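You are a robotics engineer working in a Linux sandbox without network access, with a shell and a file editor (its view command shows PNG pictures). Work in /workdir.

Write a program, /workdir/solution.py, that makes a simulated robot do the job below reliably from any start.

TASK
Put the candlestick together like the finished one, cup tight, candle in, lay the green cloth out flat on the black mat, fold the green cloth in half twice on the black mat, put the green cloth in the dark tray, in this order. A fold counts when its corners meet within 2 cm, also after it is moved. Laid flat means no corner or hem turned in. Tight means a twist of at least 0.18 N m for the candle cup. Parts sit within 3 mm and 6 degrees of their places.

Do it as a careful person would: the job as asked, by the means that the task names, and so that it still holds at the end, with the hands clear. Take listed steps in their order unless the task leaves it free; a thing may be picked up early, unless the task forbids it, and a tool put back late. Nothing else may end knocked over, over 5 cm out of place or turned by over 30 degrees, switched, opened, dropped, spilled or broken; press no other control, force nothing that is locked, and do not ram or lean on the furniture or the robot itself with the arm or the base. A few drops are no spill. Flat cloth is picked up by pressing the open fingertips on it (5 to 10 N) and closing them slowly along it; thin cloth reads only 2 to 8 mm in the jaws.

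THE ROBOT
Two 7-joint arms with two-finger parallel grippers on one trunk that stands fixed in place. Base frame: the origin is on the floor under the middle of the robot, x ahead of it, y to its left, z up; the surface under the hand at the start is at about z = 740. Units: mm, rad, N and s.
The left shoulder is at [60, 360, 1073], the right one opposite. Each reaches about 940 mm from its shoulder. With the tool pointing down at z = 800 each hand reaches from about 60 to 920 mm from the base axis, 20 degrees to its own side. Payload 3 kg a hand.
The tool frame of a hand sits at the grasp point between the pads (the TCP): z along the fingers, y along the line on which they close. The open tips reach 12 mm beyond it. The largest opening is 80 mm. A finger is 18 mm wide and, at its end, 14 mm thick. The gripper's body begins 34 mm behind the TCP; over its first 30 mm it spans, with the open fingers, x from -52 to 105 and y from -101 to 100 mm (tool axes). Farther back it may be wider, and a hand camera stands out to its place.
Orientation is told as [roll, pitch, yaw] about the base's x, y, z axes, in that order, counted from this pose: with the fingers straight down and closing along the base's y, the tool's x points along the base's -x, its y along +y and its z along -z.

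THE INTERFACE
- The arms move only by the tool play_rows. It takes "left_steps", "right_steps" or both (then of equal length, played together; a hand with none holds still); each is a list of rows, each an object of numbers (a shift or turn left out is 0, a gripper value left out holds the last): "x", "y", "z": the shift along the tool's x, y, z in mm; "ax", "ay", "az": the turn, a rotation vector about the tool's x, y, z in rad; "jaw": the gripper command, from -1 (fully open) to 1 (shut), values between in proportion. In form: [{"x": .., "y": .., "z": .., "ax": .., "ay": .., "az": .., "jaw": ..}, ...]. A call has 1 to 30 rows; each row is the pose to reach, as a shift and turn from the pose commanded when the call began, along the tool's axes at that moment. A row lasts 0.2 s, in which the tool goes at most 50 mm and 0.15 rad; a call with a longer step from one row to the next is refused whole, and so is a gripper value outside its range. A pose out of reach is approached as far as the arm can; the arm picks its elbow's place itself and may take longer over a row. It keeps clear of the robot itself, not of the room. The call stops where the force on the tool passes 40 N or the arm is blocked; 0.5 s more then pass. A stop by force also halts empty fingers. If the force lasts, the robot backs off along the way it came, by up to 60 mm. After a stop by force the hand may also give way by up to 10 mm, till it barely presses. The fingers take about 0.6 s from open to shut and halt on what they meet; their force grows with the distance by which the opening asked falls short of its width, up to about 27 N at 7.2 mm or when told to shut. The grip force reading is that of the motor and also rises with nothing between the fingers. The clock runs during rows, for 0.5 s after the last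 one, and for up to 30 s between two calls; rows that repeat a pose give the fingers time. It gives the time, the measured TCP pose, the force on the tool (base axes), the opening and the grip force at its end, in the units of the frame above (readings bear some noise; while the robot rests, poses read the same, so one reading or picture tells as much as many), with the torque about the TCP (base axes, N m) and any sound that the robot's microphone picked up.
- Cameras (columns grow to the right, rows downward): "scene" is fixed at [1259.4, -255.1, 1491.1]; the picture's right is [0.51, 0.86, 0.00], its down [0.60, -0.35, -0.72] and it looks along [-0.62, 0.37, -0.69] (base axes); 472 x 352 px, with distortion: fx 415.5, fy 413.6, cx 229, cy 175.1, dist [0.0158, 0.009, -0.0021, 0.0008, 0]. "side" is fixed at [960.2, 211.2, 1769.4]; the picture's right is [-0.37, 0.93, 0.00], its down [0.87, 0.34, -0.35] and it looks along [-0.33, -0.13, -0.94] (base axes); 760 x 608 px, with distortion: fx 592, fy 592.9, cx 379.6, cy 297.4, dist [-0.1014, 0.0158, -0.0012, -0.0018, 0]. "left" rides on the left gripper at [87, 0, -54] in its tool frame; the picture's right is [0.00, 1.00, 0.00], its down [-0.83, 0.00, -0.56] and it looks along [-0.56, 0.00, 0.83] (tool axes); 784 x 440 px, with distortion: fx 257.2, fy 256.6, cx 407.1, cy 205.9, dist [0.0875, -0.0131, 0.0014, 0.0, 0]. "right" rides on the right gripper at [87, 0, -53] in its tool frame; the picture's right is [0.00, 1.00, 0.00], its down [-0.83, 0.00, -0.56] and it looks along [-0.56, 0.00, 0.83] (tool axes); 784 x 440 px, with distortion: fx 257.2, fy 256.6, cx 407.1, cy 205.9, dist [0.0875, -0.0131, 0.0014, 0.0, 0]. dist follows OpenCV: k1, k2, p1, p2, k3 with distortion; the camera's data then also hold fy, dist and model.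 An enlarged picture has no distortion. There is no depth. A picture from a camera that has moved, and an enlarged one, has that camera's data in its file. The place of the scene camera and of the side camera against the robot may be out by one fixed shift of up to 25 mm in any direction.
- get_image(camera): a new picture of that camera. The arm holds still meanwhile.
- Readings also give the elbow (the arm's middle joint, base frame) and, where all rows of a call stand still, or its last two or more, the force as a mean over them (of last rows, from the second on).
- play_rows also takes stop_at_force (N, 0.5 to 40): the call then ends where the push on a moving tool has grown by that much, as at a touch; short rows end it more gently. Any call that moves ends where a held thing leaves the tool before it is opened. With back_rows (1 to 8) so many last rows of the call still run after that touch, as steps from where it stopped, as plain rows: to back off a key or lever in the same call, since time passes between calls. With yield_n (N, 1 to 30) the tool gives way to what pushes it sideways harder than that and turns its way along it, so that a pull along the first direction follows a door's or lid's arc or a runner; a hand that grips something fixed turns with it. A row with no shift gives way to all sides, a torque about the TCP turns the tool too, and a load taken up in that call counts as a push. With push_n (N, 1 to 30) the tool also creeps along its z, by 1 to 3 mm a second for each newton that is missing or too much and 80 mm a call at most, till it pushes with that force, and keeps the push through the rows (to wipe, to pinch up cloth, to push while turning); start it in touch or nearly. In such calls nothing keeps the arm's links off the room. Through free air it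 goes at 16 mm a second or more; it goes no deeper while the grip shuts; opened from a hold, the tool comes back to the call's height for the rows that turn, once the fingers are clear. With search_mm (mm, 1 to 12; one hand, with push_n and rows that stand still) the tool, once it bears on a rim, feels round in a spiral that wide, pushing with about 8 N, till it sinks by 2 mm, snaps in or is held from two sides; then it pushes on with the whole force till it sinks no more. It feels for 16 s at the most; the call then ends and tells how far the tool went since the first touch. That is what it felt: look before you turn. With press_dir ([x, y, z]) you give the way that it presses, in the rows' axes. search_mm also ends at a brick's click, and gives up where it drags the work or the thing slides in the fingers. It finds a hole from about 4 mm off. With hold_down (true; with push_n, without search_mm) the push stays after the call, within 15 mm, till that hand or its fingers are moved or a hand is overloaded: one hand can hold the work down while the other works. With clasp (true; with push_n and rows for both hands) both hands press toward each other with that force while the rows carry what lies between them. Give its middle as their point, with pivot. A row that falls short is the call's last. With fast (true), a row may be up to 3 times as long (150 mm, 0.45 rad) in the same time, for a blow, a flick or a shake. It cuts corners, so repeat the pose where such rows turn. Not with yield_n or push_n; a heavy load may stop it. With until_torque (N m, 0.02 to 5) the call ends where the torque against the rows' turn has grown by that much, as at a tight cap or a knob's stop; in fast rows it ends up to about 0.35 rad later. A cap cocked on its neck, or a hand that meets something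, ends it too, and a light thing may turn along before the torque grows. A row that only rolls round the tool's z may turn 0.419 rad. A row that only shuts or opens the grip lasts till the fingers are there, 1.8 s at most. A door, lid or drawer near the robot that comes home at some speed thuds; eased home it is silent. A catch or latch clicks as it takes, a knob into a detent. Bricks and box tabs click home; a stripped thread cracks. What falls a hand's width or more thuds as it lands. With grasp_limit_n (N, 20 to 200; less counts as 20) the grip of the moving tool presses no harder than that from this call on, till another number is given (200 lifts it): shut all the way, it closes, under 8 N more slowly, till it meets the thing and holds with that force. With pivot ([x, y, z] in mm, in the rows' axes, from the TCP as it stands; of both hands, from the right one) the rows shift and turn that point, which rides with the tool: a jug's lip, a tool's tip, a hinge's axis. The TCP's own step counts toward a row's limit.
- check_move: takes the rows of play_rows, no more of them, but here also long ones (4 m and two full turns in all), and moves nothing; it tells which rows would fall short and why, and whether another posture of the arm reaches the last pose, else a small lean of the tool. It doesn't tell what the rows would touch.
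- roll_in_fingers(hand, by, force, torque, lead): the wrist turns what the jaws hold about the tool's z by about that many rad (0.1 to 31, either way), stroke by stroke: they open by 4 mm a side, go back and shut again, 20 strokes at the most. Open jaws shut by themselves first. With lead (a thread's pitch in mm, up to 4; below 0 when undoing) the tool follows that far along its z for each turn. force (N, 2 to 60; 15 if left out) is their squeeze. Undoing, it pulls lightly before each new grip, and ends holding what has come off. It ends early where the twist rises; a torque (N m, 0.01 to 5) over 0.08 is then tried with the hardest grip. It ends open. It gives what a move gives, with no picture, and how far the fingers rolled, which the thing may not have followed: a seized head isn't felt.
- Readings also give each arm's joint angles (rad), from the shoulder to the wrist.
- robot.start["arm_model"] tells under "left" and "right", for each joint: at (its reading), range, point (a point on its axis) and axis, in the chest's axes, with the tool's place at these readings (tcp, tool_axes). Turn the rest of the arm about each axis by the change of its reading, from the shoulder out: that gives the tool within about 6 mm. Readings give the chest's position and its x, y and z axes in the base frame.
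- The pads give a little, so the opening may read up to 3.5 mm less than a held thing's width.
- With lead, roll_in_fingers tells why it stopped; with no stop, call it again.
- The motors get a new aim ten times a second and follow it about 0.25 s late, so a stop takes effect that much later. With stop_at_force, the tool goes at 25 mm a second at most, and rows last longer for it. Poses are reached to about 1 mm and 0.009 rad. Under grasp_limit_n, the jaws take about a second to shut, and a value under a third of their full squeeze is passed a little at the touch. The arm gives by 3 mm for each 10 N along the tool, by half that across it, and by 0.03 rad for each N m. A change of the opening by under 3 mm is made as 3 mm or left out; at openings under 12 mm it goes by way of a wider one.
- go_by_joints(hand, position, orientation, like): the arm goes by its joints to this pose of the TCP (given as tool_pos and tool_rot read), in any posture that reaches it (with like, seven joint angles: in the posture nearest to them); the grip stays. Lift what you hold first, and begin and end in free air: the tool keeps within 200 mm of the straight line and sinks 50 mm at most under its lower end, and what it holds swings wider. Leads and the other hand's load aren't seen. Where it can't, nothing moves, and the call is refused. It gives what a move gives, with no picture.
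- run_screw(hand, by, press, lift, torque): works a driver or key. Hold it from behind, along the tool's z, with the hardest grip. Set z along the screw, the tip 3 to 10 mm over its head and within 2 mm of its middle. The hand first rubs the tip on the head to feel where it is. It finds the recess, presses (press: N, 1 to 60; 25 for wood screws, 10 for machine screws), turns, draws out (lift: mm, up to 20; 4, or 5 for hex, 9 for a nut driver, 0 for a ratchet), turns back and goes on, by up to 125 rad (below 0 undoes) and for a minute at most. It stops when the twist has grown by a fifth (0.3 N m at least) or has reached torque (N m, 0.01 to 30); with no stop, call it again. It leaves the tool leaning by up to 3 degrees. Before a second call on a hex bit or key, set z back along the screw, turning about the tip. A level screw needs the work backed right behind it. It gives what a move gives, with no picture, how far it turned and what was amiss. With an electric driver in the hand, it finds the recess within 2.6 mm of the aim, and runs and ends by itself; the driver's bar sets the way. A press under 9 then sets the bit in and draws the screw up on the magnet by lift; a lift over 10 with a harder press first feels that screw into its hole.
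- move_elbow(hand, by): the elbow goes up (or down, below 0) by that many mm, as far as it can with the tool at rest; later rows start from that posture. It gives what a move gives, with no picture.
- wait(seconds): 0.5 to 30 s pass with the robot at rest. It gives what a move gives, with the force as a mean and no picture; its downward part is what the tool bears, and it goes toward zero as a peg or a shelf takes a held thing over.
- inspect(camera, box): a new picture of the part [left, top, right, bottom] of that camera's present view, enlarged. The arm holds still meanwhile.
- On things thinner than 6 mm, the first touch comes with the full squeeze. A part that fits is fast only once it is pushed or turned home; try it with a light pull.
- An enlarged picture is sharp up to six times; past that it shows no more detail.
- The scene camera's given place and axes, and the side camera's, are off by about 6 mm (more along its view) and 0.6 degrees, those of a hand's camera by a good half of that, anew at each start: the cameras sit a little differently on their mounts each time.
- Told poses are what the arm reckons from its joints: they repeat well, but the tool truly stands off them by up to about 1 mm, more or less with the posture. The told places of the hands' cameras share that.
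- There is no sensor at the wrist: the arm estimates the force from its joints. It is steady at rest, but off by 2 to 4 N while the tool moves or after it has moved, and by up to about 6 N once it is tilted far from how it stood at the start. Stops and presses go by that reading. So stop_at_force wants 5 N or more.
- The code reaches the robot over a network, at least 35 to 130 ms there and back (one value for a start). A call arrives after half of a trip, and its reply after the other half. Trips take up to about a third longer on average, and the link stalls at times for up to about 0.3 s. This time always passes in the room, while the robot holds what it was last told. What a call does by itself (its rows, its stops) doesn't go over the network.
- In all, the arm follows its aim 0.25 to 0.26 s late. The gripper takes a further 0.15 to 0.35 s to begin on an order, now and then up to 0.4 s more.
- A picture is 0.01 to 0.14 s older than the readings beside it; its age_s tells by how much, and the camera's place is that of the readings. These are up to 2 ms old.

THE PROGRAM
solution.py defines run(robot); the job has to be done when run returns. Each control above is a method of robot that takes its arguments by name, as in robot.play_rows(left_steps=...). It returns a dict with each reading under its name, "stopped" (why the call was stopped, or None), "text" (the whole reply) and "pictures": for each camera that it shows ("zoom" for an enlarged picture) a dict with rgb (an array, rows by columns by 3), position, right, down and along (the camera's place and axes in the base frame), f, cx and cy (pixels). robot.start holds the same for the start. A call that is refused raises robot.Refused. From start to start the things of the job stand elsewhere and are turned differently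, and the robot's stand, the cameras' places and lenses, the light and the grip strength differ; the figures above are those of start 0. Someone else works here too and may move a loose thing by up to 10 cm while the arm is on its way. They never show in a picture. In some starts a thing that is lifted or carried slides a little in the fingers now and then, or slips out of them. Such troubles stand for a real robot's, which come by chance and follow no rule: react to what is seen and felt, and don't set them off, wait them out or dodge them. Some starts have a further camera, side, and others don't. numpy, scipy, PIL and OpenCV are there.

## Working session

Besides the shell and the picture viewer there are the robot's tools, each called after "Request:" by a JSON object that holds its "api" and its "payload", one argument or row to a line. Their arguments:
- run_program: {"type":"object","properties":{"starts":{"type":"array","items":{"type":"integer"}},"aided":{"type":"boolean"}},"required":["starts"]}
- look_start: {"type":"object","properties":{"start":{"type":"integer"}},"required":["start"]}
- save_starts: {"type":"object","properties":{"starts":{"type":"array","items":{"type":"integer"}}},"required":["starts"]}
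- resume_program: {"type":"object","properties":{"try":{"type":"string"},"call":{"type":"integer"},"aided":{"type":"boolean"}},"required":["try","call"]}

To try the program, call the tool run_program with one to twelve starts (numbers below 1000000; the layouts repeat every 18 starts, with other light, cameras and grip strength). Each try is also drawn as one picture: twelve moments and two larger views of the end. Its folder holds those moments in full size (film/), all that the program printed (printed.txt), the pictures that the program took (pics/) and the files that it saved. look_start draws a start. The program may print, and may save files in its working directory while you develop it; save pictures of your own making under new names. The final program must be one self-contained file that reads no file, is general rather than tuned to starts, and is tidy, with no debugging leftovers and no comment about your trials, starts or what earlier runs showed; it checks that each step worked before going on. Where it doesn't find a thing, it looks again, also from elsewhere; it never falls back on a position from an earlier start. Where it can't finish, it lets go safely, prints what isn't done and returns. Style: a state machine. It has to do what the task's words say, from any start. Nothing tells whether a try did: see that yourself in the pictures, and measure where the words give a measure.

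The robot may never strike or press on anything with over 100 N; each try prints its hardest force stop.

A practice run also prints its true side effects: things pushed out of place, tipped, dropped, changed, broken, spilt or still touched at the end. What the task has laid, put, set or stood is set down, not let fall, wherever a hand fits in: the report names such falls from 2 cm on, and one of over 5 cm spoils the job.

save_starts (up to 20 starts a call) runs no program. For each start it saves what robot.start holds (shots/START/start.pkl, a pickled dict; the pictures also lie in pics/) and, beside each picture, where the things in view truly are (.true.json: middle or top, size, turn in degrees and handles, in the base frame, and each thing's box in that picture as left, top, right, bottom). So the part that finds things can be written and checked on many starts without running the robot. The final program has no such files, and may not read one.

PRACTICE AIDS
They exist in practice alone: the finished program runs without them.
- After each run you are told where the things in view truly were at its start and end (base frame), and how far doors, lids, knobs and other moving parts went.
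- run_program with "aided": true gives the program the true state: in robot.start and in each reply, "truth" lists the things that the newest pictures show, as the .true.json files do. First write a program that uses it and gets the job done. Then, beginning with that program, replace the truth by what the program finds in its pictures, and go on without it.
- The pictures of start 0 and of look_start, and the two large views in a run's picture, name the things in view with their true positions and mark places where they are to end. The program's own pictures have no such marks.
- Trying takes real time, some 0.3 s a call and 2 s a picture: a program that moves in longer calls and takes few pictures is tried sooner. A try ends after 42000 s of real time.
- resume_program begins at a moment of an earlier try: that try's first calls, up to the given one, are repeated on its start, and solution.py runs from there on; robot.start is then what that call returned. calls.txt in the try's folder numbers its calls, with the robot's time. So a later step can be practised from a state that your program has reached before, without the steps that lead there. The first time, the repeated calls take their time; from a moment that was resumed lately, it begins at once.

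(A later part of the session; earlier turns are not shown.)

```bash
cd /workdir && cat tools/tops.py tools/pick.py dev/dbg.py dev/lib.py && for k in 0 1 9; do echo == $k; cut -c1-220 runs/012_start$k/log.txt; done
```

```text
import sys,glob,cv2,numpy as np
run=sys.argv[1]; w=int(sys.argv[2]); ks=sys.argv[3:]
rows=[]
for k in ks:
    ims=[cv2.resize(cv2.imread(f),(w,w),interpolation=cv2.INTER_AREA) for f in sorted(glob.glob(f'/workdir/runs/{run}_start{k}/top_*.png'))]
    if ims: cv2.putText(ims[0],str(k),(3,w-6),0,0.7,(0,255,255),2); rows.append(np.hstack(ims))
W=max(r.shape[1] for r in rows)
cv2.imwrite('/workdir/view/a.png',np.vstack([np.pad(r,((0,0),(0,W-r.shape[1]),(0,0))) for r in rows]))
import sys,cv2,numpy as np
# pick.py run cols width k:n ...
run,cols,w=sys.argv[1],int(sys.argv[2]),int(sys.argv[3])
ims=[]
for a in sys.argv[4:]:
    k,n=a.split(':'); im=cv2.resize(cv2.imread(f'/workdir/runs/{run}_start{k}/top_{int(n):02d}.png'),(w,w),interpolation=cv2.INTER_AREA); cv2.putText(im,a,(3,w-6),0,0.6,(0,255,255),2); ims.append(im)
ims+=[ims[0]*0]*(-len(ims)%cols)
cv2.imwrite('/workdir/view/a.png',np.vstack([np.hstack(ims[i:i+cols]) for i in range(0,len(ims),cols)]))
_shots=[0]
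def top_picture(spy,view,shape,label,z):
    t=spy.truth.get('green cloth',{}); L=CLOTH_SIDE
    log(label,'area',round(shape.area/L/L,2),'truth',t.get('own_corners'),t.get('lies_open'))
    im=np.ascontiguousarray(view.sample(at(shape.grid.xy,z)))
    px=lambda p:tuple(int(q) for q in (np.asarray(p)[:2]-shape.grid.low)[::-1])
    tips=shape.tips()
    for p in tips: cv2.circle(im,px(p.point),7,(255,0,0))
    for p in t.get('own_corners',[]): cv2.drawMarker(im,px(p),(255,0,255),cv2.MARKER_TILTED_CROSS,7)
    im=np.ascontiguousarray(im[::-1,::-1][110:-110,110:-110])
    for p in tips:
        if p.likeness>0.4: u,v=px(p.point); cv2.putText(im,f'{p.likeness*10:.0f}',(549-u+6,549-v+6),0,0.6,(255,255,0),2)
    cv2.putText(im,f"{label} {shape.area/L/L:.2f} {t.get('lies_open')} #{spy.n}",(3,20),0,0.7,(255,255,0),2)
    _shots[0]+=1; cv2.imwrite(f'top_{_shots[0]:02d}.png',im[:,:,::-1])
def watch_cloth(spy):
    init=Shape.__init__
    def keep(self,view,z,around): self.view=view; self.z=z; init(self,view,z,around)
    Shape.__init__=keep
    def wrapm(name,after):
        f=getattr(ClothWork,name)
        def g(self,*a,**k):
            log('>',name,*[x for x in a if isinstance(x,(str,float))]); r=f(self,*a,**k); after(self,a,r); return r
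        setattr(ClothWork,name,g)
    wrapm('look',lambda s,a,r: top_picture(spy,r.view,r,getattr(s,'label',''),r.z))
    wrapm('pinch',lambda s,a,r: log('pinched',{h:(s.arms.width(h),g.pose.point[:2],g.inward,round(g.pose.yaw,1)) for h,g in a[0].items()}))
    wrapm('stretch',lambda s,a,r: log('span',round(a[1]),'->',round(r)))
    for n in ('spread','trail','fold_first','fold_second','stow'): wrapm(n,lambda s,a,r,n=n: setattr(s,'label',n if n!='spread' else 'toward' if s.turn_over else 'away'))
import time as _time, sys as _sys, traceback as _tb
STARTS=[[546.9, 179.5, 1081.0], [503.3, 237.9, 984.0], [531.1, 264.3, 994.3], [599.8, 357.1, 1027.2], [628.7, 208.8, 1005.8], [649.5, 241.4, 1083.2], [544.0, 266.3, 1034.1], [646.2, 227.4, 1089.8], [591.4, 168.0, 984.3], [476.9, 203.0, 1015.7], [470.5, 206.8, 1028.1], [578.8, 224.2, 1091.5], [488.5, 215.4, 990.8], [652.1, 199.1, 1008.7], [555.9, 170.2, 1036.3], [479.8, 198.8, 1085.2], [625.7, 274.0, 1054.8], [611.1, 245.1, 990.0]]
def which(robot): return int(np.argmin(np.linalg.norm(np.array(STARTS)-robot.start['left_tool_pos'],axis=1)))
np.set_printoptions(suppress=True,precision=1,linewidth=200)
_T0=_time.time()
def log(*a):
    with open('log.txt','a') as f: print(*a,file=f)
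class Spy:
    def __init__(s,robot):
        s.r=robot; s.start=robot.start; s.Refused=robot.Refused; s.n=0; s.truth={}; s.clock=0; s.note(robot.start)
    def note(s,r):
        if r.get('truth'): s.truth={t['name']:t for t in r['truth']}
    def __getattr__(s,name):
        f=getattr(s.r,name)
        def g(**k):
            s.n+=1; r=f(**k); s.note(r); s.clock=r.get('clock',s.clock)
            opts={a:b for a,b in k.items() if not a.endswith('_steps')}
            line=f'  #{s.n} {name} {opts} t={s.clock} rt={_time.time()-_T0:.0f}'
            for h in HANDS:
                if h+'_steps' in k and h+'_tool_pos' in r: line+=f" |{h[0]} n{len(k[h+'_steps'])} {r[h+'_tool_pos']} {r[h+'_tool_rot']} F{r[h+'_ft_force']} T{r[h+'_torque']} w{r[h+'_width']} g{r[h+'_gripper_force']}"
            extra=[l for l in r['text'].split('\n') if l and not l.startswith(('clock','left_','right_','chest','left joints','right joints'))]
            if name not in('get_image','inspect') and extra: line+=' >> '+' / '.join(extra)[:400]
            log(line); return r
        return g
def resumed(robot):
    spy=Spy(robot)
    if not all(h in robot.start.get('pictures',{}) for h in HANDS):
        pics={h:spy.get_image(camera=h)['pictures'][h] for h in HANDS}
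        spy.start=dict(robot.start,pictures=pics)
    return spy
== 0
V 48.0 56.0 0.0 True
  #1 play_rows {} t=2.5 rt=10 |l n5 [530.4, 397.2, 1060.2] [0.0, 0.0, -0.002] F[0.4, 0.6, -1.9] T[-0.07, 0.34, -0.08] w80.1 g0.0 |r n5 [530.5, -302.2, 1060.1] [0.0, 0.002, -0.002] F[-0.1, 1.9, 0.7] T[-0.16, 0.05, -0.13] 
  #2 play_rows {} t=5.7 rt=22 |l n9 [567.1, 326.0, 1059.4] [0.047, 0.087, -2.688] F[0.5, -0.2, -0.8] T[0.14, 0.04, 0.01] w80.1 g0.0
  #3 play_rows {} t=7.5 rt=31 |l n6 [680.0, 108.0, 1055.6] [-0.003, 0.398, -3.142] F[0.2, 0.8, -0.8] T[0.01, -0.02, 0.0] w80.1 g0.1
  #4 get_image {'camera': 'left'} t=7.5 rt=33
  #5 play_rows {} t=10.9 rt=47 |l n10 [695.1, 317.1, 1060.0] [0.002, -0.002, -1.571] F[0.2, 0.7, -2.1] T[0.07, 0.21, -0.01] w80.1 g0.1
  #6 get_image {'camera': 'left'} t=10.9 rt=50
  #7 play_rows {} t=12.7 rt=57 |l n5 [529.6, 397.1, 1059.4] [0.004, -0.002, -1.571] F[0.0, 0.0, -1.4] T[0.05, 0.02, -0.13] w80.1 g0.0
  #8 play_rows {} t=15.5 rt=67 |r n7 [625.1, -43.7, 1061.1] [0.0, 0.0, -0.002] F[-0.4, 1.8, 1.5] T[-0.27, 0.1, -0.05] w80.1 g0.1
  #9 get_image {'camera': 'right'} t=15.5 rt=69
  #10 play_rows {} t=17.7 rt=76 |r n7 [734.6, -83.8, 1059.0] [-0.004, 0.002, 1.574] F[0.1, 0.3, 1.2] T[-0.14, 0.04, 0.05] w80.1 g0.0
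  #11 get_image {'camera': 'right'} t=17.7 rt=79
  #12 play_rows {} t=21.2 rt=91 |r n10 [681.3, 68.0, 1057.1] [0.0, 0.4, 3.138] F[0.5, -0.3, 1.7] T[0.08, -0.12, 0.07] w80.1 g0.1
  #13 get_image {'camera': 'right'} t=21.2 rt=93
mat Rectangle(centre=array([759.9,  89.5]), size=array([359.4, 359.5]), yaw=np.float64(-0.004915204644745533)) {'left': array([-3.7,  3.1,  3.7, -3. ,  4.2,  5.6]), 'right': array([ 4. ,  1.5, -0.2, -2. ,  3. , -2.3])}
  #14 play_rows {} t=24.2 rt=104 |r n10 [689.8, -50.7, 1059.4] [-0.085, -0.178, 0.477] F[0.8, 1.7, 1.0] T[-0.11, -0.04, -0.03] w80.1 g0.1
  #15 play_rows {} t=26.2 rt=113 |r n3 [700.1, -168.8, 1059.9] [-0.004, -0.002, 0.3] F[0.7, 0.5, 1.9] T[-0.13, 0.05, 0.12] w80.1 g0.0
  #16 get_image {'camera': 'right'} t=26.2 rt=116
  #17 play_rows {} t=28.2 rt=122 |r n2 [786.2, -171.0, 1060.4] [0.002, 0.003, 0.302] F[1.2, 1.2, 2.2] T[-0.22, 0.15, -0.04] w29.6 g0.0
  #18 play_rows {} t=30.0 rt=130 |r n5 [785.8, -171.1, 865.9] [0.002, 0.003, 0.302] F[1.9, 0.8, 1.5] T[-0.06, 0.19, 0.02] w29.6 g0.2
  #19 play_rows {} t=31.2 rt=137 |r n1 [786.0, -171.4, 865.6] [0.0, 0.0, 0.302] F[0.9, -0.8, 3.2] T[0.09, 0.06, -0.02] w5.7 g27.1
  #20 play_rows {} t=35.7 rt=166 |r n19 [611.8, -344.7, 871.7] [-0.002, 0.0, 0.302] F[0.9, 0.8, -3.6] T[-0.02, 0.06, 0.22] w5.7 g26.4
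  #21 play_rows {} t=36.7 rt=174 |r n2 [611.4, -345.8, 866.5] [-0.002, 0.0, 0.3] F[0.3, 1.0, 0.4] T[-0.02, 0.03, 0.21] w5.7 g27.2
  #22 play_rows {} t=37.9 rt=180 |r n1 [612.1, -345.7, 866.2] [-0.002, -0.002, 0.302] F[0.7, -0.9, 2.9] T[0.2, 0.08, 0.17] w39.8 g0.1
  #23 play_rows {} t=40.2 rt=189 |r n5 [612.8, -345.4, 1059.8] [-0.002, 0.0, 0.302] F[1.1, -0.1, 0.9] T[0.07, 0.12, 0.07] w39.8 g0.1
> look
  #24 play_rows {} t=44.2 rt=205 |r n13 [666.5, -30.5, 1058.0] [-0.079, 0.281, 2.868] F[0.4, 1.1, 0.9] T[-0.16, 0.02, -0.05] w79.8 g0.1
  #25 play_rows {} t=45.5 rt=211 |r n3 [686.4, 89.0, 1056.2] [0.0, 0.398, 3.14] F[1.9, -0.3, 1.1] T[0.03, 0.26, 0.07] w79.8 g0.1
  #26 inspect {'camera': 'right', 'box': [154, 0, 649, 277]} t=45.5 rt=213
 area 0.2 truth [[753.0, 122.0, 743.0], [726.0, 14.0, 744.0], [723.0, 123.0, 762.0], [767.0, 234.0, 743.0]] 0.2
  #27 check_move {} t=45.5 rt=218 >> every row is in reach
> pinch
  #28 play_rows {} t=50.0 rt=231 |r n10 [530.3, -299.3, 1059.5] [0.002, 0.005, -3.14] F[2.8, 0.1, 1.2] T[0.04, 0.22, 0.03] w79.8 g0.0
  #29 play_rows {} t=52.7 rt=243 |l n7 [744.0, 214.0, 1060.4] [0.0, 0.0, -1.751] F[-0.3, 0.1, -1.7] T[0.33, -0.02, -0.15] w43.9 g0.0
  #30 play_rows {} t=55.6 rt=270 |l n8 [743.5, 213.4, 767.9] [0.002, 0.0, -1.751] F[0.1, 0.5, -0.8] T[0.16, 0.13, -0.02] w43.9 g0.1
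  #31 play_rows {} t=56.4 rt=284 |l n1 [743.9, 213.6, 758.2] [0.002, 0.0, -1.751] F[-1.0, -0.1, 1.5] T[0.11, 0.03, -0.04] w43.9 g0.1
  #32 play_rows {'push_n': 7.0, 'grasp_limit_n': 200.0} t=63.8 rt=414 |l n7 [745.0, 213.2, 758.0] [0.003, 0.0, -1.749] F[-1.1, -0.1, 7.4] T[0.12, 0.18, -0.09] w4.7 g8.0
  #33 play_rows {} t=64.6 rt=427 |l n1 [745.0, 213.2, 758.0] [0.003, 0.0, -1.749] F[-1.2, 0.0, 7.4] T[0.11, 0.17, -0.09] w4.7 g7.8
  #34 play_rows {} t=65.6 rt=446 |l n2 [743.5, 214.0, 778.0] [-0.002, 0.002, -1.749] F[0.8, 0.5, -2.1] T[0.1, 0.3, 0.1] w3.1 g3.5
pinched {'left': (3.1, array([743.4, 213.1]), array([ 1. , -0.2]), -1.7)}
> trail left
  #35 play_rows {} t=69.0 rt=503 |l n14 [585.0, -60.5, 1140.3] [-0.002, 0.003, -1.747] F[0.5, 0.1, -1.3] T[0.24, 0.11, -0.13] w3.1 g3.7
  #36 play_rows {} t=73.1 rt=574 |l n18 [824.0, 223.7, 781.3] [-0.002, -0.002, -1.749] F[-0.5, 0.9, -1.8] T[0.15, -0.07, 0.04] w3.1 g4.3
  #37 play_rows {} t=74.2 rt=593 |l n2 [824.3, 224.0, 762.9] [0.0, -0.002, -1.749] F[0.7, 0.1, 0.0] T[0.01, 0.1, 0.06] w3.1 g3.7
  #38 play_rows {} t=75.9 rt=625 |l n1 [824.3, 223.9, 763.1] [0.0, -0.002, -1.749] F[0.7, 0.2, -0.2] T[0.02, 0.12, 0.09] w56.4 g0.0
  #39 play_rows {} t=77.5 rt=636 |l n5 [824.2, 224.8, 820.7] [-0.002, -0.002, -1.749] F[1.1, 1.4, -1.6] T[-0.08, -0.01, -0.03] w56.4 g0.0
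  #40 play_rows {} t=79.5 rt=644 |l n7 [815.8, 225.3, 1060.1] [0.0, -0.002, -1.747] F[1.2, 1.5, -0.8] T[0.07, 0.17, 0.06] w56.4 g0.1
> look
  #41 play_rows {} t=81.9 rt=654 |l n8 [529.6, 399.2, 1060.0] [0.002, -0.002, -1.747] F[1.9, -1.1, -1.0] T[0.31, 0.43, -0.11] w56.4 g0.1
  #42 play_rows {} t=85.3 rt=666 |r n10 [687.0, 87.9, 1057.1] [-0.001, 0.398, 3.14] F[0.5, 1.0, 1.1] T[0.03, 0.04, 0.05] w79.8 g0.0
  #43 inspect {'camera': 'right', 'box': [154, 0, 648, 277]} t=85.3 rt=668
trail area 0.37 truth [[707.0, 105.0, 743.0], [757.0, 16.0, 743.0], [732.0, 186.0, 743.0], [799.0, 258.0, 743.0]] 0.35
  #44 check_move {} t=85.3 rt=671 >> every row is in reach
> spread
> pinch
  #45 play_rows {} t=88.9 rt=680 |r n8 [711.2, -17.1, 1059.4] [0.0, 0.0, 2.267] F[0.8, 0.2, 3.6] T[0.05, 0.02, -0.08] w43.7 g0.1
  #46 play_rows {} t=91.0 rt=687 |l n7 [703.2, 181.5, 1059.6] [-0.005, 0.004, -1.213] F[0.2, 0.0, -0.7] T[0.2, 0.24, -0.08] w44.5 g0.0
  #47 play_rows {} t=93.2 rt=703 |l n8 [703.7, 183.1, 767.5] [-0.002, -0.002, -1.213] F[-0.1, -0.1, -0.4] T[0.28, 0.23, 0.09] w44.5 g0.1 |r n8 [711.1, -16.5, 767.9] [-0.002, 0.0, 2.269] F[1.4, -0.1, 1.9] T[0.15, 0.19, 0.
  #48 play_rows {} t=94.0 rt=717 |l n1 [702.9, 182.2, 757.7] [0.0, -0.002, -1.215] F[0.7, 0.6, -0.3] T[0.17, 0.28, 0.07] w44.5 g0.1 |r n1 [710.9, -16.3, 758.3] [-0.002, 0.0, 2.269] F[1.3, 0.6, 2.9] T[-0.08, 0.22, 0.04] w
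  #49 play_rows {'push_n': 7.0, 'grasp_limit_n': 200.0} t=101.2 rt=854 |l n7 [704.3, 182.3, 756.4] [0.007, 0.0, -1.215] F[0.6, 1.1, 6.8] T[0.03, 0.11, -0.08] w11.4 g27.5 |r n7 [711.6, -16.3, 757.3] [-0.003, 0.002, 2.269]
  #50 play_rows {} t=102.0 rt=871 |l n1 [704.3, 182.3, 756.4] [0.007, 0.0, -1.215] F[0.7, 1.1, 6.8] T[0.03, 0.12, -0.08] w11.4 g26.6 |r n1 [711.6, -16.3, 757.3] [-0.003, 0.002, 2.269] F[0.0, 1.6, 7.0] T[-0.17, 0.02, 0.05
  #51 play_rows {} t=103.2 rt=892 |l n2 [703.2, 182.9, 777.2] [0.002, 0.004, -1.216] F[-0.4, -0.1, -2.2] T[0.33, 0.0, 0.04] w10.9 g26.7 |r n2 [711.3, -16.2, 779.4] [0.0, 0.001, 2.269] F[-1.5, 1.3, 1.4] T[-0.16, -0.15, 0.
pinched {'left': (10.9, array([702.8, 182.4]), array([0.9, 0.3]), -1.2), 'right': (2.9, array([710.7, -17. ]), array([0.8, 0.6]), 2.3)}
  #52 play_rows {} t=105.7 rt=938 |l n9 [659.5, 173.9, 1069.6] [-0.002, -0.002, -1.25] F[0.3, 0.4, -1.0] T[0.17, 0.17, -0.14] w10.9 g27.7 |r n9 [660.2, -18.8, 1070.2] [0.005, 0.0, 2.227] F[0.9, 1.3, 3.0] T[-0.13, 0.04, 0
> stretch 659.85612554567 191.52766906088013 342.0
  #53 play_rows {'stop_at_force': 5.0} t=108.7 rt=987 |l n18 [659.7, 222.2, 1070.2] [-0.002, -0.004, -1.25] F[-0.2, -0.7, -0.2] T[0.16, 0.16, -0.06] w10.9 g27.2 |r n18 [660.2, -52.9, 1070.1] [0.005, 0.0, 2.226] F[0.6, 1.
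  #54 play_rows {'stop_at_force': 5.0} t=110.0 rt=1008 |l n8 [659.6, 229.8, 1070.2] [-0.002, -0.002, -1.258] F[1.3, 1.1, -1.4] T[0.02, 0.28, 0.11] w10.9 g26.5 |r n8 [660.1, -57.5, 1070.8] [0.004, -0.002, 2.227] F[0.7, 0.
  #55 play_rows {'stop_at_force': 5.0} t=112.0 rt=1034 |l n7 [660.0, 261.4, 1072.5] [0.005, 0.003, -1.25] F[-0.1, 0.2, -0.9] T[0.24, -0.02, -0.11] w10.9 g26.7 |r n7 [659.5, -80.3, 1071.9] [-0.005, -0.003, 2.225] F[1.5, 1
SETBACK the cloth slipped out of the fingers
  #56 play_rows {} t=113.8 rt=1055 |r n6 [529.7, -300.2, 1059.2] [-0.005, 0.0, 2.227] F[2.1, 1.1, 2.2] T[0.04, 0.26, 0.04] w0.0 g20.9
> trail left
  #57 play_rows {} t=116.8 rt=1092 |l n12 [585.3, -61.3, 1141.5] [-0.002, 0.004, -1.253] F[1.8, -0.1, 0.1] T[0.29, 0.43, 0.1] w10.9 g26.5
  #58 play_rows {} t=121.1 rt=1153 |l n18 [825.0, 224.9, 781.7] [-0.002, 0.004, -1.255] F[0.2, -1.0, -1.4] T[0.32, 0.19, 0.01] w10.9 g26.5
  #59 play_rows {} t=122.1 rt=1167 |l n2 [824.8, 225.3, 764.0] [-0.003, 0.003, -1.253] F[0.6, 0.2, -0.1] T[0.13, 0.24, 0.02] w10.9 g27.0
  #60 play_rows {} t=123.5 rt=1182 |l n1 [824.9, 225.3, 764.3] [-0.002, 0.001, -1.253] F[0.9, 0.0, -0.3] T[0.11, 0.17, 0.09] w55.9 g0.1
  #61 play_rows {} t=125.1 rt=1192 |l n5 [824.9, 224.6, 821.2] [-0.003, 0.001, -1.253] F[-0.1, 0.4, -1.1] T[0.15, 0.08, -0.12] w55.9 g0.1
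  #62 play_rows {} t=127.1 rt=1200 |l n7 [815.5, 226.2, 1060.5] [0.001, 0.0, -1.253] F[0.0, 0.9, -1.5] T[0.11, 0.17, 0.03] w55.9 g0.0
> look
  #63 play_rows {} t=130.1 rt=1210 |l n8 [530.5, 398.3, 1060.4] [0.001, 0.0, -1.253] F[0.6, 0.4, -0.9] T[-0.02, 0.15, -0.06] w55.9 g0.1
  #64 play_rows {} t=132.7 rt=1221 |r n10 [686.0, 90.0, 1057.6] [-0.002, 0.396, 3.14] F[-0.9, -0.7, 1.3] T[0.15, -0.12, 0.22] w80.1 g0.0
  #65 inspect {'camera': 'right', 'box': [157, 0, 649, 276]} t=132.7 rt=1223
trail area 0.44 truth [[666.0, -29.0, 744.0], [747.0, -35.0, 764.0], [792.0, 238.0, 747.0], [769.0, 132.0, 743.0]] 0.43
  #66 check_move {} t=132.7 rt=1225 >> every row is in reach
> spread
> pinch
  #67 play_rows {} t=136.4 rt=1238 |r n11 [726.5, 16.2, 1058.4] [-0.073, -0.112, 0.592] F[0.3, 2.0, 0.7] T[-0.16, -0.03, -0.05] w43.9 g0.1
  #68 play_rows {} t=137.6 rt=1243 |r n2 [747.6, -20.9, 1059.4] [0.0, -0.004, 0.489] F[1.2, 1.5, 2.8] T[-0.31, 0.2, 0.12] w43.9 g0.0
  #69 play_rows {} t=140.6 rt=1254 |l n8 [821.1, 226.8, 1060.4] [0.024, -0.005, -1.588] F[0.6, 0.9, -0.9] T[0.09, 0.16, -0.06] w43.9 g0.1
< truncated lines 164-602 >
...7, 0.13, -0.02] w55.7 g0.1
  #87 play_rows {} t=188.7 rt=1836 |r n12 [686.8, 88.9, 1057.0] [0.003, 0.398, 3.14] F[-0.8, -0.9, 0.7] T[0.24, 0.06, -0.08] w79.7 g0.1
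  #88 inspect {'camera': 'right', 'box': [154, 0, 650, 278]} t=188.7 rt=1839
  #89 play_rows {} t=190.1 rt=1844 |r n2 [646.3, 93.1, 1126.3] [0.0, 0.403, 3.14] F[0.4, -1.5, -0.6] T[0.18, 0.04, -0.07] w79.7 g0.1
  #90 get_image {'camera': 'right'} t=190.1 rt=1846
trail area 0.39 truth [[554.0, -24.0, 745.0], [647.0, 48.0, 750.0], [831.0, 230.0, 767.0], [714.0, 108.0, 743.0]] 0.37
  #91 check_move {} t=190.1 rt=1854 >> left hand would fall short: row 5, 6, 7, 8 (row 5: the arm would meet the other arm; short by 34.0 mm and 0.0 rad; no clear posture reaches the last pose from here; it does with the
  #92 check_move {} t=190.1 rt=1855 >> every row is in reach
> spread
> pinch
  #93 play_rows {} t=194.2 rt=1865 |r n9 [632.8, 77.4, 1115.6] [-0.134, -0.309, 0.407] F[1.7, -0.3, 0.8] T[0.19, 0.18, -0.11] w43.7 g0.0
  #94 play_rows {} t=195.8 rt=1870 |r n5 [568.1, -7.5, 1059.5] [0.004, 0.002, 0.138] F[0.8, -0.6, 2.3] T[0.22, 0.22, 0.08] w43.7 g0.0
  #95 play_rows {} t=199.0 rt=1883 |l n8 [831.5, 222.5, 1060.2] [0.047, 0.004, -1.785] F[0.0, 0.9, 0.2] T[-0.11, -0.01, -0.05] w43.7 g0.1
  #96 play_rows {} t=201.4 rt=1895 |l n8 [831.7, 222.6, 768.1] [0.002, -0.004, -1.787] F[0.3, -0.7, 0.4] T[0.1, 0.21, -0.04] w43.7 g0.1 |r n8 [568.1, -8.1, 767.6] [0.004, 0.002, 0.14] F[1.1, -0.1, 1.0] T[0.09, 0.05, 0.08
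  #97 play_rows {} t=202.4 rt=1907 |l n2 [831.7, 222.8, 758.4] [0.002, -0.004, -1.787] F[0.3, 0.3, 1.2] T[0.01, 0.25, -0.15] w43.7 g0.1 |r n2 [568.1, -8.1, 757.6] [0.002, 0.002, 0.131] F[0.2, -0.7, 1.8] T[0.03, -0.03, 0.
  #98 play_rows {'push_n': 7.0, 'grasp_limit_n': 200.0} t=209.7 rt=2032 |l n7 [832.1, 222.1, 756.0] [0.007, -0.004, -1.791] F[0.3, -1.0, 6.8] T[0.01, 0.28, -0.04] w3.6 g4.1 |r n7 [568.2, -7.1, 756.4] [0.002, -0.007, 0.13
  #99 play_rows {} t=210.6 rt=2049 |l n1 [832.1, 222.0, 756.0] [0.007, -0.004, -1.791] F[0.3, -1.0, 6.8] T[0.03, 0.28, -0.04] w3.6 g4.4 |r n1 [568.2, -7.1, 756.4] [0.002, -0.007, 0.136] F[0.0, -0.7, 7.2] T[0.27, 0.24, 0.
  #100 play_rows {} t=211.7 rt=2071 |l n2 [831.5, 222.2, 775.7] [0.002, -0.003, -1.791] F[0.6, -0.6, 0.6] T[0.02, 0.27, 0.02] w3.6 g4.9 |r n2 [568.1, -7.5, 778.3] [0.0, -0.004, 0.134] F[0.8, -0.4, 0.4] T[0.2, -0.03, -0.2
pinched {'left': (3.6, array([831.3, 222.4]), array([-1. ,  0.2]), -1.8), 'right': (2.6, array([568.3,  -8.2]), array([-0.1,  1. ]), 0.1)}
  #101 play_rows {} t=214.6 rt=2118 |l n11 [660.4, 260.8, 1070.2] [0.005, 0.005, -0.935] F[-0.1, 0.2, 0.2] T[-0.17, 0.08, -0.15] w3.6 g4.9 |r n11 [663.0, -79.8, 1069.0] [0.005, 0.005, 0.981] F[1.3, -0.8, -0.8] T[0.21, 0.
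> stretch 661.0609198346882 341.7776830724654 342.0
  #102 play_rows {'stop_at_force': 5.0} t=215.6 rt=2135 |l n1 [661.4, 260.9, 1071.1] [0.004, 0.009, -0.941] F[-0.2, -0.6, 0.7] T[-0.11, 0.03, -0.11] w3.6 g4.3 |r n1 [662.5, -80.0, 1070.6] [0.005, 0.005, 0.988] F[1.2, -0.
span 342 -> 341
  #103 play_rows {} t=217.5 rt=2172 |l n6 [500.5, 261.2, 1071.5] [0.002, -0.002, -0.941] F[-0.5, 0.0, 0.0] T[0.03, 0.02, -0.14] w3.6 g4.2 |r n6 [500.8, -79.4, 1071.2] [0.0, 0.0, 0.986] F[1.7, -0.8, 1.9] T[0.22, 0.15, -0.
  #104 play_rows {} t=222.1 rt=2273 |l n17 [860.4, 260.6, 785.9] [0.054, -0.054, -0.946] F[-0.1, 0.3, 0.1] T[-0.06, 0.03, -0.02] w3.6 g4.6 |r n17 [861.0, -80.4, 785.1] [-0.195, -0.256, 1.009] F[0.2, -1.7, 1.2] T[0.18, 0.
  #105 play_rows {} t=223.2 rt=2296 |l n2 [860.7, 260.7, 764.1] [0.054, -0.056, -0.946] F[-0.1, -0.2, 1.7] T[-0.03, 0.06, -0.06] w3.6 g3.8 |r n2 [860.9, -80.7, 770.9] [-0.195, -0.256, 1.009] F[0.2, -1.7, 0.5] T[0.23, 0.0
  #106 play_rows {} t=224.6 rt=2317 |l n1 [860.5, 260.5, 764.5] [0.056, -0.049, -0.946] F[0.8, -0.4, 1.0] T[0.04, 0.1, -0.1] w56.2 g0.0 |r n1 [860.9, -80.7, 771.0] [-0.195, -0.256, 1.009] F[0.0, -1.8, 0.2] T[0.23, 0.07, 
  #107 play_rows {} t=226.4 rt=2334 |l n5 [861.0, 260.1, 821.9] [0.056, -0.049, -0.946] F[0.0, 0.5, 0.3] T[-0.08, 0.05, 0.0] w56.2 g0.0 |r n5 [861.0, -80.3, 829.7] [-0.204, -0.253, 1.013] F[1.4, -1.8, 1.3] T[0.26, 0.15, 
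  #108 play_rows {} t=228.6 rt=2342 |l n7 [836.4, 263.3, 1060.0] [0.056, -0.049, -0.946] F[0.1, -0.3, 1.4] T[0.05, 0.16, -0.01] w56.2 g0.0 |r n7 [851.6, -83.2, 1060.3] [-0.204, -0.253, 1.011] F[0.0, -1.2, -0.6] T[0.16, 0
> look
  #109 play_rows {} t=231.1 rt=2350 |l n8 [529.7, 398.5, 1060.2] [0.004, 0.0, -0.944] F[-0.3, -0.2, 0.2] T[0.01, -0.03, -0.02] w56.2 g0.1
  #110 play_rows {} t=234.7 rt=2363 |r n11 [688.2, 89.2, 1055.9] [-0.003, 0.399, 3.14] F[-0.9, -1.4, 1.8] T[0.18, 0.03, 0.07] w79.4 g0.0
  #111 inspect {'camera': 'right', 'box': [156, 0, 654, 279]} t=234.7 rt=2366
away area 0.51 truth [[882.0, -107.0, 759.0], [803.0, 12.0, 743.0], [896.0, 276.0, 759.0], [702.0, 95.0, 744.0]] 0.49
  #112 check_move {} t=234.7 rt=2370 >> every row is in reach
> spread
> pinch
  #113 play_rows {} t=239.1 rt=2385 |r n11 [723.5, 94.1, 1059.5] [-0.024, -0.148, 0.759] F[0.4, -1.9, -0.3] T[0.31, -0.02, 0.12] w43.4 g0.0
  #114 play_rows {} t=243.0 rt=2401 |l n11 [841.1, 221.8, 1059.5] [0.08, 0.054, -2.316] F[0.1, 0.4, 1.2] T[-0.12, 0.13, -0.08] w44.2 g0.0
  #115 play_rows {} t=245.4 rt=2418 |l n8 [840.5, 219.6, 767.6] [0.002, -0.002, -2.32] F[0.6, -0.7, 0.4] T[0.12, 0.2, -0.07] w44.2 g0.1 |r n8 [723.1, 93.1, 768.7] [0.0, -0.098, 0.756] F[0.3, -1.8, 0.0] T[0.41, 0.01, 0.04
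  #116 play_rows {} t=246.4 rt=2433 |l n1 [840.1, 220.7, 758.0] [0.0, -0.002, -2.328] F[0.7, -0.5, 0.4] T[0.08, 0.18, 0.04] w44.2 g0.1 |r n1 [723.2, 93.3, 758.5] [0.0, -0.098, 0.756] F[0.5, -1.7, 1.3] T[0.21, 0.05, -0.01
  #117 play_rows {'push_n': 7.0, 'grasp_limit_n': 200.0} t=254.2 rt=2533 |l n7 [841.4, 220.3, 756.8] [0.004, -0.002, -2.325] F[-0.4, -0.3, 6.5] T[0.0, 0.11, -0.08] w3.8 g4.5 |r n7 [724.5, 94.1, 757.4] [-0.007, -0.102, 0.
  #118 play_rows {} t=255.0 rt=2542 |l n1 [841.4, 220.3, 756.8] [0.004, -0.002, -2.325] F[-0.4, -0.3, 6.6] T[-0.01, 0.1, -0.09] w3.8 g4.8 |r n1 [724.5, 94.1, 757.4] [-0.007, -0.102, 0.756] F[0.7, -1.4, 7.0] T[0.12, 0.01,
  #119 play_rows {} t=256.1 rt=2553 |l n2 [840.1, 220.9, 777.4] [-0.003, -0.004, -2.325] F[-0.5, -0.2, 0.1] T[-0.03, 0.2, -0.05] w2.9 g2.9 |r n2 [723.9, 93.2, 777.7] [-0.005, -0.1, 0.756] F[1.0, -1.6, 0.6] T[0.29, 0.12, 
pinched {'left': (2.9, array([840.3, 220.8]), array([ 0.7, -0.7]), -2.3), 'right': (2.9, array([723.5,  93.1]), array([ 0.7, -0.7]), 0.8)}
  #120 play_rows {} t=257.6 rt=2570 |l n11 [840.1, 221.1, 909.7] [-0.002, 0.002, -2.325] F[0.2, 0.6, 0.8] T[0.0, 0.18, 0.08] w2.9 g3.0 |r n11 [723.8, 92.3, 903.2] [-0.002, -0.052, 0.755] F[1.5, -0.5, -0.9] T[0.13, 0.1, 0
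> stretch 661.0609198346882 165.01879345623877 342.0
  #121 play_rows {'stop_at_force': 5.0} t=260.4 rt=2590 |l n30 [810.0, 225.7, 936.5] [0.002, 0.002, -2.197] F[0.3, -2.6, 0.1] T[-0.1, 0.22, 0.04] w2.9 g2.4 |r n30 [714.2, 64.7, 932.1] [-0.009, -0.047, 0.886] F[1.5, 0.8, 
span 165 -> 155
  #122 play_rows {} t=264.2 rt=2611 |l n12 [501.2, 155.2, 1072.4] [0.0, 0.0, -1.581] F[0.4, -0.3, 0.4] T[-0.04, 0.15, -0.05] w2.9 g2.8 |r n12 [500.6, -0.9, 1071.4] [0.007, 0.005, 1.499] F[1.6, -1.0, -0.4] T[0.28, 0.27, -
  #123 play_rows {} t=268.6 rt=2640 |l n18 [861.1, 157.7, 786.8] [0.163, -0.038, -1.586] F[-0.1, -0.9, -0.2] T[0.17, 0.11, 0.05] w2.9 g2.2 |r n18 [860.7, 0.2, 786.4] [-0.51, -0.26, 1.572] F[0.1, -1.8, 0.0] T[0.37, 0.04, 
  #124 play_rows {} t=269.8 rt=2649 |l n2 [861.2, 157.2, 769.5] [0.164, -0.04, -1.584] F[-0.5, 0.7, 1.3] T[-0.18, -0.02, -0.02] w2.9 g3.1 |r n2 [860.6, 0.7, 782.6] [-0.511, -0.262, 1.572] F[0.1, -1.3, 0.4] T[0.24, 0.04, 
  #125 play_rows {} t=271.5 rt=2657 |l n1 [861.2, 157.3, 769.4] [0.164, -0.04, -1.584] F[-0.3, 0.2, 1.5] T[-0.15, -0.05, 0.0] w55.7 g0.1 |r n1 [860.7, 0.7, 782.1] [-0.511, -0.262, 1.572] F[0.4, -1.4, 0.4] T[0.18, 0.09, 0
  #126 play_rows {} t=273.1 rt=2660 |l n5 [861.1, 157.1, 827.4] [0.166, -0.04, -1.584] F[0.5, -0.5, 0.0] T[-0.07, 0.23, 0.01] w55.7 g0.1 |r n5 [860.4, 1.3, 839.8] [-0.511, -0.262, 1.572] F[0.5, -1.2, 0.1] T[0.29, 0.15, -
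  #127 play_rows {} t=275.2 rt=2664 |l n7 [838.8, 161.6, 1059.8] [0.169, -0.04, -1.585] F[2.1, -0.3, 0.9] T[-0.06, 0.35, -0.03] w55.7 g0.0 |r n7 [860.1, 1.3, 1059.9] [-0.509, -0.262, 1.572] F[0.2, -2.9, -0.6] T[0.35, -0.
> look
  #128 play_rows {} t=278.4 rt=2670 |l n9 [530.1, 399.1, 1059.2] [0.005, 0.002, -1.585] F[0.2, 0.6, 1.3] T[-0.29, 0.18, 0.06] w55.7 g0.2
  #129 play_rows {} t=281.0 rt=2675 |r n9 [686.4, 91.7, 1055.9] [0.007, 0.408, -3.138] F[-0.7, -3.1, -0.2] T[0.42, -0.05, -0.02] w79.9 g0.2
  #130 inspect {'camera': 'right', 'box': [154, 0, 654, 280]} t=281.0 rt=2676
away area 0.98 truth [[618.0, -56.0, 743.0], [596.0, 236.0, 749.0], [888.0, 251.0, 743.0], [886.0, -30.0, 757.0]] 0.94
> fold_first
  #131 check_move {} t=281.0 rt=2678 >> every row is in reach
> pinch
  #132 play_rows {} t=284.2 rt=2684 |r n10 [755.5, -26.0, 1059.2] [0.002, 0.002, 1.623] F[1.2, 0.4, -0.2] T[0.14, 0.09, -0.01] w48.0 g0.0
  #133 play_rows {} t=287.2 rt=2690 |l n7 [741.9, 230.5, 1060.1] [0.004, -0.002, -1.515] F[0.0, 0.2, 2.0] T[-0.06, -0.09, -0.02] w47.5 g0.1
  #134 play_rows {} t=289.6 rt=2694 |l n8 [741.6, 229.4, 767.9] [0.0, -0.002, -1.517] F[1.6, 0.3, 0.3] T[-0.02, 0.3, -0.1] w47.5 g0.0 |r n8 [756.4, -26.2, 767.4] [-0.004, 0.002, 1.625] F[1.5, -0.9, -1.1] T[0.4, 0.11, -0.
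  #135 play_rows {} t=290.6 rt=2698 |l n1 [741.9, 229.8, 758.8] [0.0, 0.0, -1.515] F[0.4, -0.5, 0.8] T[0.03, 0.16, -0.04] w47.5 g0.1 |r n1 [756.3, -26.7, 757.4] [-0.002, 0.002, 1.625] F[2.2, 1.0, 0.6] T[-0.03, 0.12, 0.08
  #136 play_rows {'push_n': 7.0, 'grasp_limit_n': 200.0} t=298.4 rt=2750 |l n7 [743.1, 229.6, 755.8] [0.007, -0.004, -1.513] F[0.3, 0.1, 7.1] T[-0.04, 0.04, 0.04] w3.8 g3.1 |r n7 [757.4, -25.7, 756.8] [-0.002, 0.003, 1.6
  #137 play_rows {} t=299.3 rt=2757 |l n1 [743.1, 229.6, 755.8] [0.007, -0.004, -1.513] F[0.3, 0.2, 7.0] T[-0.04, 0.05, 0.04] w3.8 g2.9 |r n1 [757.4, -25.7, 756.8] [-0.002, 0.003, 1.625] F[0.7, 1.7, 6.8] T[0.0, 0.06, 0.0
  #138 play_rows {} t=300.8 rt=2768 |l n2 [742.0, 230.1, 776.9] [0.002, -0.001, -1.513] F[0.5, -0.4, 0.5] T[-0.07, 0.13, -0.09] w2.4 g24.0 |r n2 [756.3, -26.6, 777.3] [-0.005, 0.003, 1.623] F[0.6, -1.4, -0.3] T[0.32, 0.0
pinched {'left': (2.4, array([742.3, 229.5]), array([-1. , -0.1]), -1.5), 'right': (2.4, array([756.1, -26.6]), array([-1. , -0.1]), 1.6)}
  #139 play_rows {} t=302.6 rt=2783 |l n6 [742.9, 229.3, 925.6] [-0.007, 0.002, -1.513] F[1.1, 0.7, 0.8] T[-0.1, 0.23, 0.01] w2.4 g23.8 |r n6 [755.9, -27.5, 923.9] [0.003, -0.004, 1.623] F[1.9, 0.3, -0.5] T[0.13, 0.23, -
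  #140 play_rows {} t=305.4 rt=2805 |l n9 [499.7, 213.8, 927.0] [-0.003, 0.002, -1.576] F[1.1, 0.1, 0.4] T[0.1, 0.2, -0.05] w2.4 g24.4 |r n9 [500.0, -44.0, 926.3] [0.003, 0.002, 1.571] F[1.3, -1.1, -0.1] T[0.29, 0.15, 0.
  #141 play_rows {} t=310.0 rt=2846 |l n19 [735.9, 213.2, 765.4] [-0.003, 0.004, -1.574] F[1.1, 0.0, 1.6] T[-0.09, 0.19, -0.05] w2.4 g23.6 |r n19 [735.5, -43.5, 766.2] [0.0, 0.0, 1.571] F[1.2, -0.9, 2.1] T[0.13, 0.09, -0
  #142 play_rows {} t=311.6 rt=2863 |l n1 [735.8, 213.3, 759.3] [-0.003, 0.004, -1.574] F[0.4, 0.6, 1.4] T[-0.16, 0.07, -0.1] w2.4 g24.6 |r n1 [735.8, -43.7, 759.9] [0.0, 0.0, 1.571] F[2.0, -1.1, 1.8] T[0.14, 0.15, -0.05
  #143 play_rows {} t=312.8 rt=2874 |l n1 [735.9, 213.4, 758.7] [-0.003, 0.004, -1.576] F[-0.1, 0.8, 0.5] T[-0.2, 0.02, -0.09] w32.4 g0.1 |r n1 [735.8, -43.5, 758.7] [0.0, 0.0, 1.571] F[1.9, -1.1, 0.4] T[0.16, 0.13, 0.1]
  #144 play_rows {} t=315.1 rt=2888 |l n8 [785.7, 213.7, 808.9] [-0.003, 0.004, -1.574] F[0.7, -0.7, 0.2] T[-0.01, 0.21, -0.02] w32.4 g0.0 |r n8 [785.9, -44.0, 809.2] [0.0, 0.0, 1.571] F[2.1, -0.1, -0.1] T[0.07, 0.17, 0.
  #145 play_rows {} t=318.0 rt=2895 |l n7 [785.8, 214.2, 1059.7] [0.0, 0.002, -1.567] F[-0.3, -0.1, 0.5] T[-0.03, 0.07, -0.15] w32.4 g0.0 |r n7 [761.7, -54.6, 1058.7] [0.0, 0.0, 1.571] F[1.0, -1.2, 0.8] T[0.1, 0.02, 0.06
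> look
  #146 play_rows {} t=321.0 rt=2903 |l n8 [531.0, 399.3, 1059.8] [0.0, 0.002, -1.567] F[0.1, -0.5, 0.7] T[-0.12, 0.09, -0.06] w32.4 g0.1
  #147 play_rows {} t=323.6 rt=2909 |r n10 [687.6, 89.0, 1056.5] [0.0, 0.4, 3.142] F[0.3, -1.8, 0.4] T[0.26, 0.09, -0.11] w79.9 g0.2
  #148 inspect {'camera': 'right', 'box': [155, 0, 653, 279]} t=323.6 rt=2911
fold_first area 0.53 truth [[607.0, -64.0, 743.0], [604.0, 227.0, 751.0], [609.0, 234.0, 743.0], [609.0, -60.0, 743.0]] 0.52
> fold_second
  #149 check_move {} t=323.6 rt=2912 >> every row is in reach
> pinch
  #150 play_rows {} t=326.7 rt=2919 |r n10 [529.8, -300.2, 1058.6] [-0.007, 0.004, -3.136] F[0.6, 0.4, 0.5] T[0.14, 0.08, 0.01] w79.9 g0.1
  #151 play_rows {} t=330.2 rt=2927 |l n10 [675.7, 83.6, 1061.3] [-0.002, 0.002, 0.0] F[0.7, -0.4, 1.3] T[-0.08, 0.11, -0.02] w76.3 g0.0
  #152 play_rows {} t=332.5 rt=2933 |l n8 [676.1, 83.5, 768.8] [0.0, 0.002, -0.002] F[0.6, 0.0, 1.5] T[-0.08, 0.17, -0.18] w76.3 g0.0
  #153 play_rows {} t=333.5 rt=2939 |l n2 [676.1, 83.7, 758.4] [0.0, 0.002, -0.002] F[0.9, -0.4, 1.2] T[-0.07, 0.21, -0.1] w76.3 g0.1
  #154 play_rows {'push_n': 7.0, 'grasp_limit_n': 200.0} t=341.5 rt=3018 |l n7 [676.8, 83.5, 756.5] [-0.003, -0.009, 0.004] F[1.1, -0.4, 6.6] T[-0.03, 0.17, -0.26] w3.4 g8.1
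  #155 play_rows {} t=342.4 rt=3025 |l n1 [676.8, 83.5, 756.5] [-0.003, -0.009, 0.004] F[1.2, -0.4, 6.7] T[-0.02, 0.18, -0.24] w3.4 g7.3
  #156 play_rows {} t=343.6 rt=3036 |l n2 [676.0, 83.2, 778.0] [-0.003, -0.005, 0.003] F[1.0, -0.7, 0.6] T[0.0, 0.23, -0.04] w3.4 g7.4
pinched {'left': (3.4, array([676.1,  83.5]), array([-0.,  1.]), 0.0)}
  #157 play_rows {} t=345.4 rt=3053 |l n6 [676.1, 83.4, 924.6] [0.0, 0.002, -0.005] F[0.0, 1.1, 1.1] T[-0.02, 0.08, -0.02] w3.4 g7.9
  #158 play_rows {} t=348.6 rt=3081 |l n12 [501.0, 130.9, 926.3] [-0.007, 0.002, -1.571] F[-0.7, -1.1, -0.4] T[0.07, 0.06, -0.01] w3.4 g7.6
  #159 play_rows {} t=353.2 rt=3126 |l n19 [735.5, 129.3, 764.4] [-0.008, 0.004, -1.569] F[0.2, 0.2, 1.8] T[0.04, -0.03, -0.06] w3.6 g8.3
  #160 play_rows {} t=354.8 rt=3143 |l n1 [735.5, 129.2, 761.8] [-0.008, 0.004, -1.569] F[0.9, -0.1, 1.9] T[0.02, 0.02, -0.03] w3.6 g8.3
  #161 play_rows {} t=356.1 rt=3153 |l n1 [735.5, 129.2, 761.6] [-0.008, 0.004, -1.569] F[0.7, 0.1, 0.7] T[0.01, 0.0, -0.04] w31.7 g0.1
  #162 play_rows {} t=358.4 rt=3170 |l n8 [785.2, 129.9, 812.4] [-0.002, -0.003, -1.569] F[1.6, 1.4, 0.9] T[-0.23, 0.22, -0.02] w31.7 g0.0
  #163 play_rows {} t=360.5 rt=3174 |l n7 [785.6, 129.0, 1059.0] [-0.002, -0.003, -1.571] F[0.6, -0.3, -0.9] T[-0.06, 0.04, -0.08] w31.7 g0.0
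> look
  #164 play_rows {} t=363.1 rt=3180 |l n9 [530.8, 400.9, 1060.1] [0.003, 0.0, -1.573] F[1.0, 0.3, 0.9] T[-0.02, 0.2, -0.04] w31.7 g0.0
  #165 play_rows {} t=366.5 rt=3189 |r n10 [688.0, 88.7, 1056.1] [-0.004, 0.4, 3.136] F[-0.6, -1.5, -1.2] T[0.29, -0.06, -0.02] w79.9 g0.1
  #166 inspect {'camera': 'right', 'box': [155, 0, 653, 279]} t=366.5 rt=3191
fold_second area 0.29 truth [[622.0, 207.0, 743.0], [622.0, 198.0, 743.0], [603.0, 196.0, 743.0], [598.0, 190.0, 746.0]] 0.27
```

```bash
cd /workdir && python tools/tops.py 012 165 0 1 2 3 4 5 && cp view/a.png view/b.png && python tools/tops.py 012 165 6 7 8 9 10 11 && for k in 0 1 2 3 4 5 6 7 8 9 10 11; do echo "== $k $(head -1 runs/012_start$k/log.txt)"; grep -E "^(fold_first|fold_second|stow|tray|pat|SETBACK|setback)" runs/012_start$k/log.txt | sed 's/\.0//g' | cut -c1-160; done
```

```text
== 0 V 48.0 56.0 0.0 True
SETBACK the cloth slipped out of the fingers
fold_first area 0.51 truth [[610, -64, 743], [608, -62, 744], [606, 231, 751], [610, 232, 745]] 0.51
fold_second area 0.27 truth [[607, 195, 748], [617, 194, 749], [617, 204, 743], [610, 193, 744]] 0.26
== 1 V 62.0 76.0 0.0 True
fold_first area 0.53 truth [[633, -67, 749], [606, -52, 743], [613, 244, 743], [613, 228, 749]] 0.51
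fold_second area 0.29 truth [[630, 190, 757], [627, 201, 743], [595, 185, 748], [637, 196, 743]] 0.29
== 2 V 76.0 56.0 25.0 True
fold_first area 0.51 truth [[652, -68, 743], [654, -70, 752], [633, 225, 746], [641, 230, 743]] 0.49
fold_second area 0.3 truth [[543, 91, 750], [602, 182, 753], [600, 168, 743], [570, 90, 741]] 0.29
tray area 0.33 truth [[604, 367, 756], [715, 463, 750], [680, 486, 746], [620, 256, 743]] 0.36
pat area 0.33 truth [[605, 368, 756], [714, 463, 750], [680, 486, 746], [621, 256, 743]] 0.36
== 3 V 48.0 76.0 25.0 True
== 4 V 62.0 56.0 0.0 True
SETBACK the cloth slipped out of the fingers
== 5 V 76.0 76.0 0.0 True
fold_first area 0.52 truth [[636, -56, 749], [623, -58, 743], [638, 239, 743], [667, 236, 745]] 0.51
fold_second area 0.25 truth [[677, 215, 756], [665, 212, 745], [666, 213, 743], [675, 172, 743]] 0.24
tray area 0.26 truth [[709, 478, 757], [694, 473, 746], [678, 461, 749], [742, 470, 746]] 0.25
pat area 0.26 truth [[711, 479, 756], [696, 475, 746], [679, 462, 749], [743, 470, 746]] 0.25
== 6 V 48.0 56.0 25.0 False
SETBACK the cloth slipped out of the fingers
SETBACK the cloth slipped out of the fingers
== 7 V 62.0 76.0 25.0 False
== 8 V 76.0 56.0 0.0 False
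fold_first area 0.59 truth [[720, 253, 743], [623, 205, 760], [637, -80, 743], [650, -34, 752]] 0.58
== 9 V 48.0 76.0 0.0 False
SETBACK the cloth slipped out of the fingers
fold_first area 0.53 truth [[607, -64, 743], [604, 227, 751], [609, 234, 743], [609, -60, 743]] 0.52
fold_second area 0.29 truth [[622, 207, 743], [622, 198, 743], [603, 196, 743], [598, 190, 746]] 0.27
== 10 V 62.0 56.0 25.0 False
SETBACK the fingers closed on nothing
setback area 0.39 truth [[717, 78, 744], [728, -14, 743], [719, 182, 744], [788, 273, 743]] 0.37
SETBACK the cloth slipped out of the fingers
SETBACK the cloth slipped out of the fingers
== 11 V 76.0 76.0 25.0 False
fold_first area 0.51 truth [[633, -67, 743], [640, -58, 743], [635, 237, 746], [631, 230, 744]] 0.5
fold_second area 0.28 truth [[612, 214, 743], [614, 207, 743], [605, 181, 744], [609, 189, 745]] 0.28
tray area 0.32 truth [[691, 461, 758], [606, 385, 744], [618, 274, 742], [754, 416, 746]] 0.34
pat area 0.32 truth [[691, 460, 760], [606, 385, 744], [618, 274, 741], [754, 416, 746]] 0.34
```

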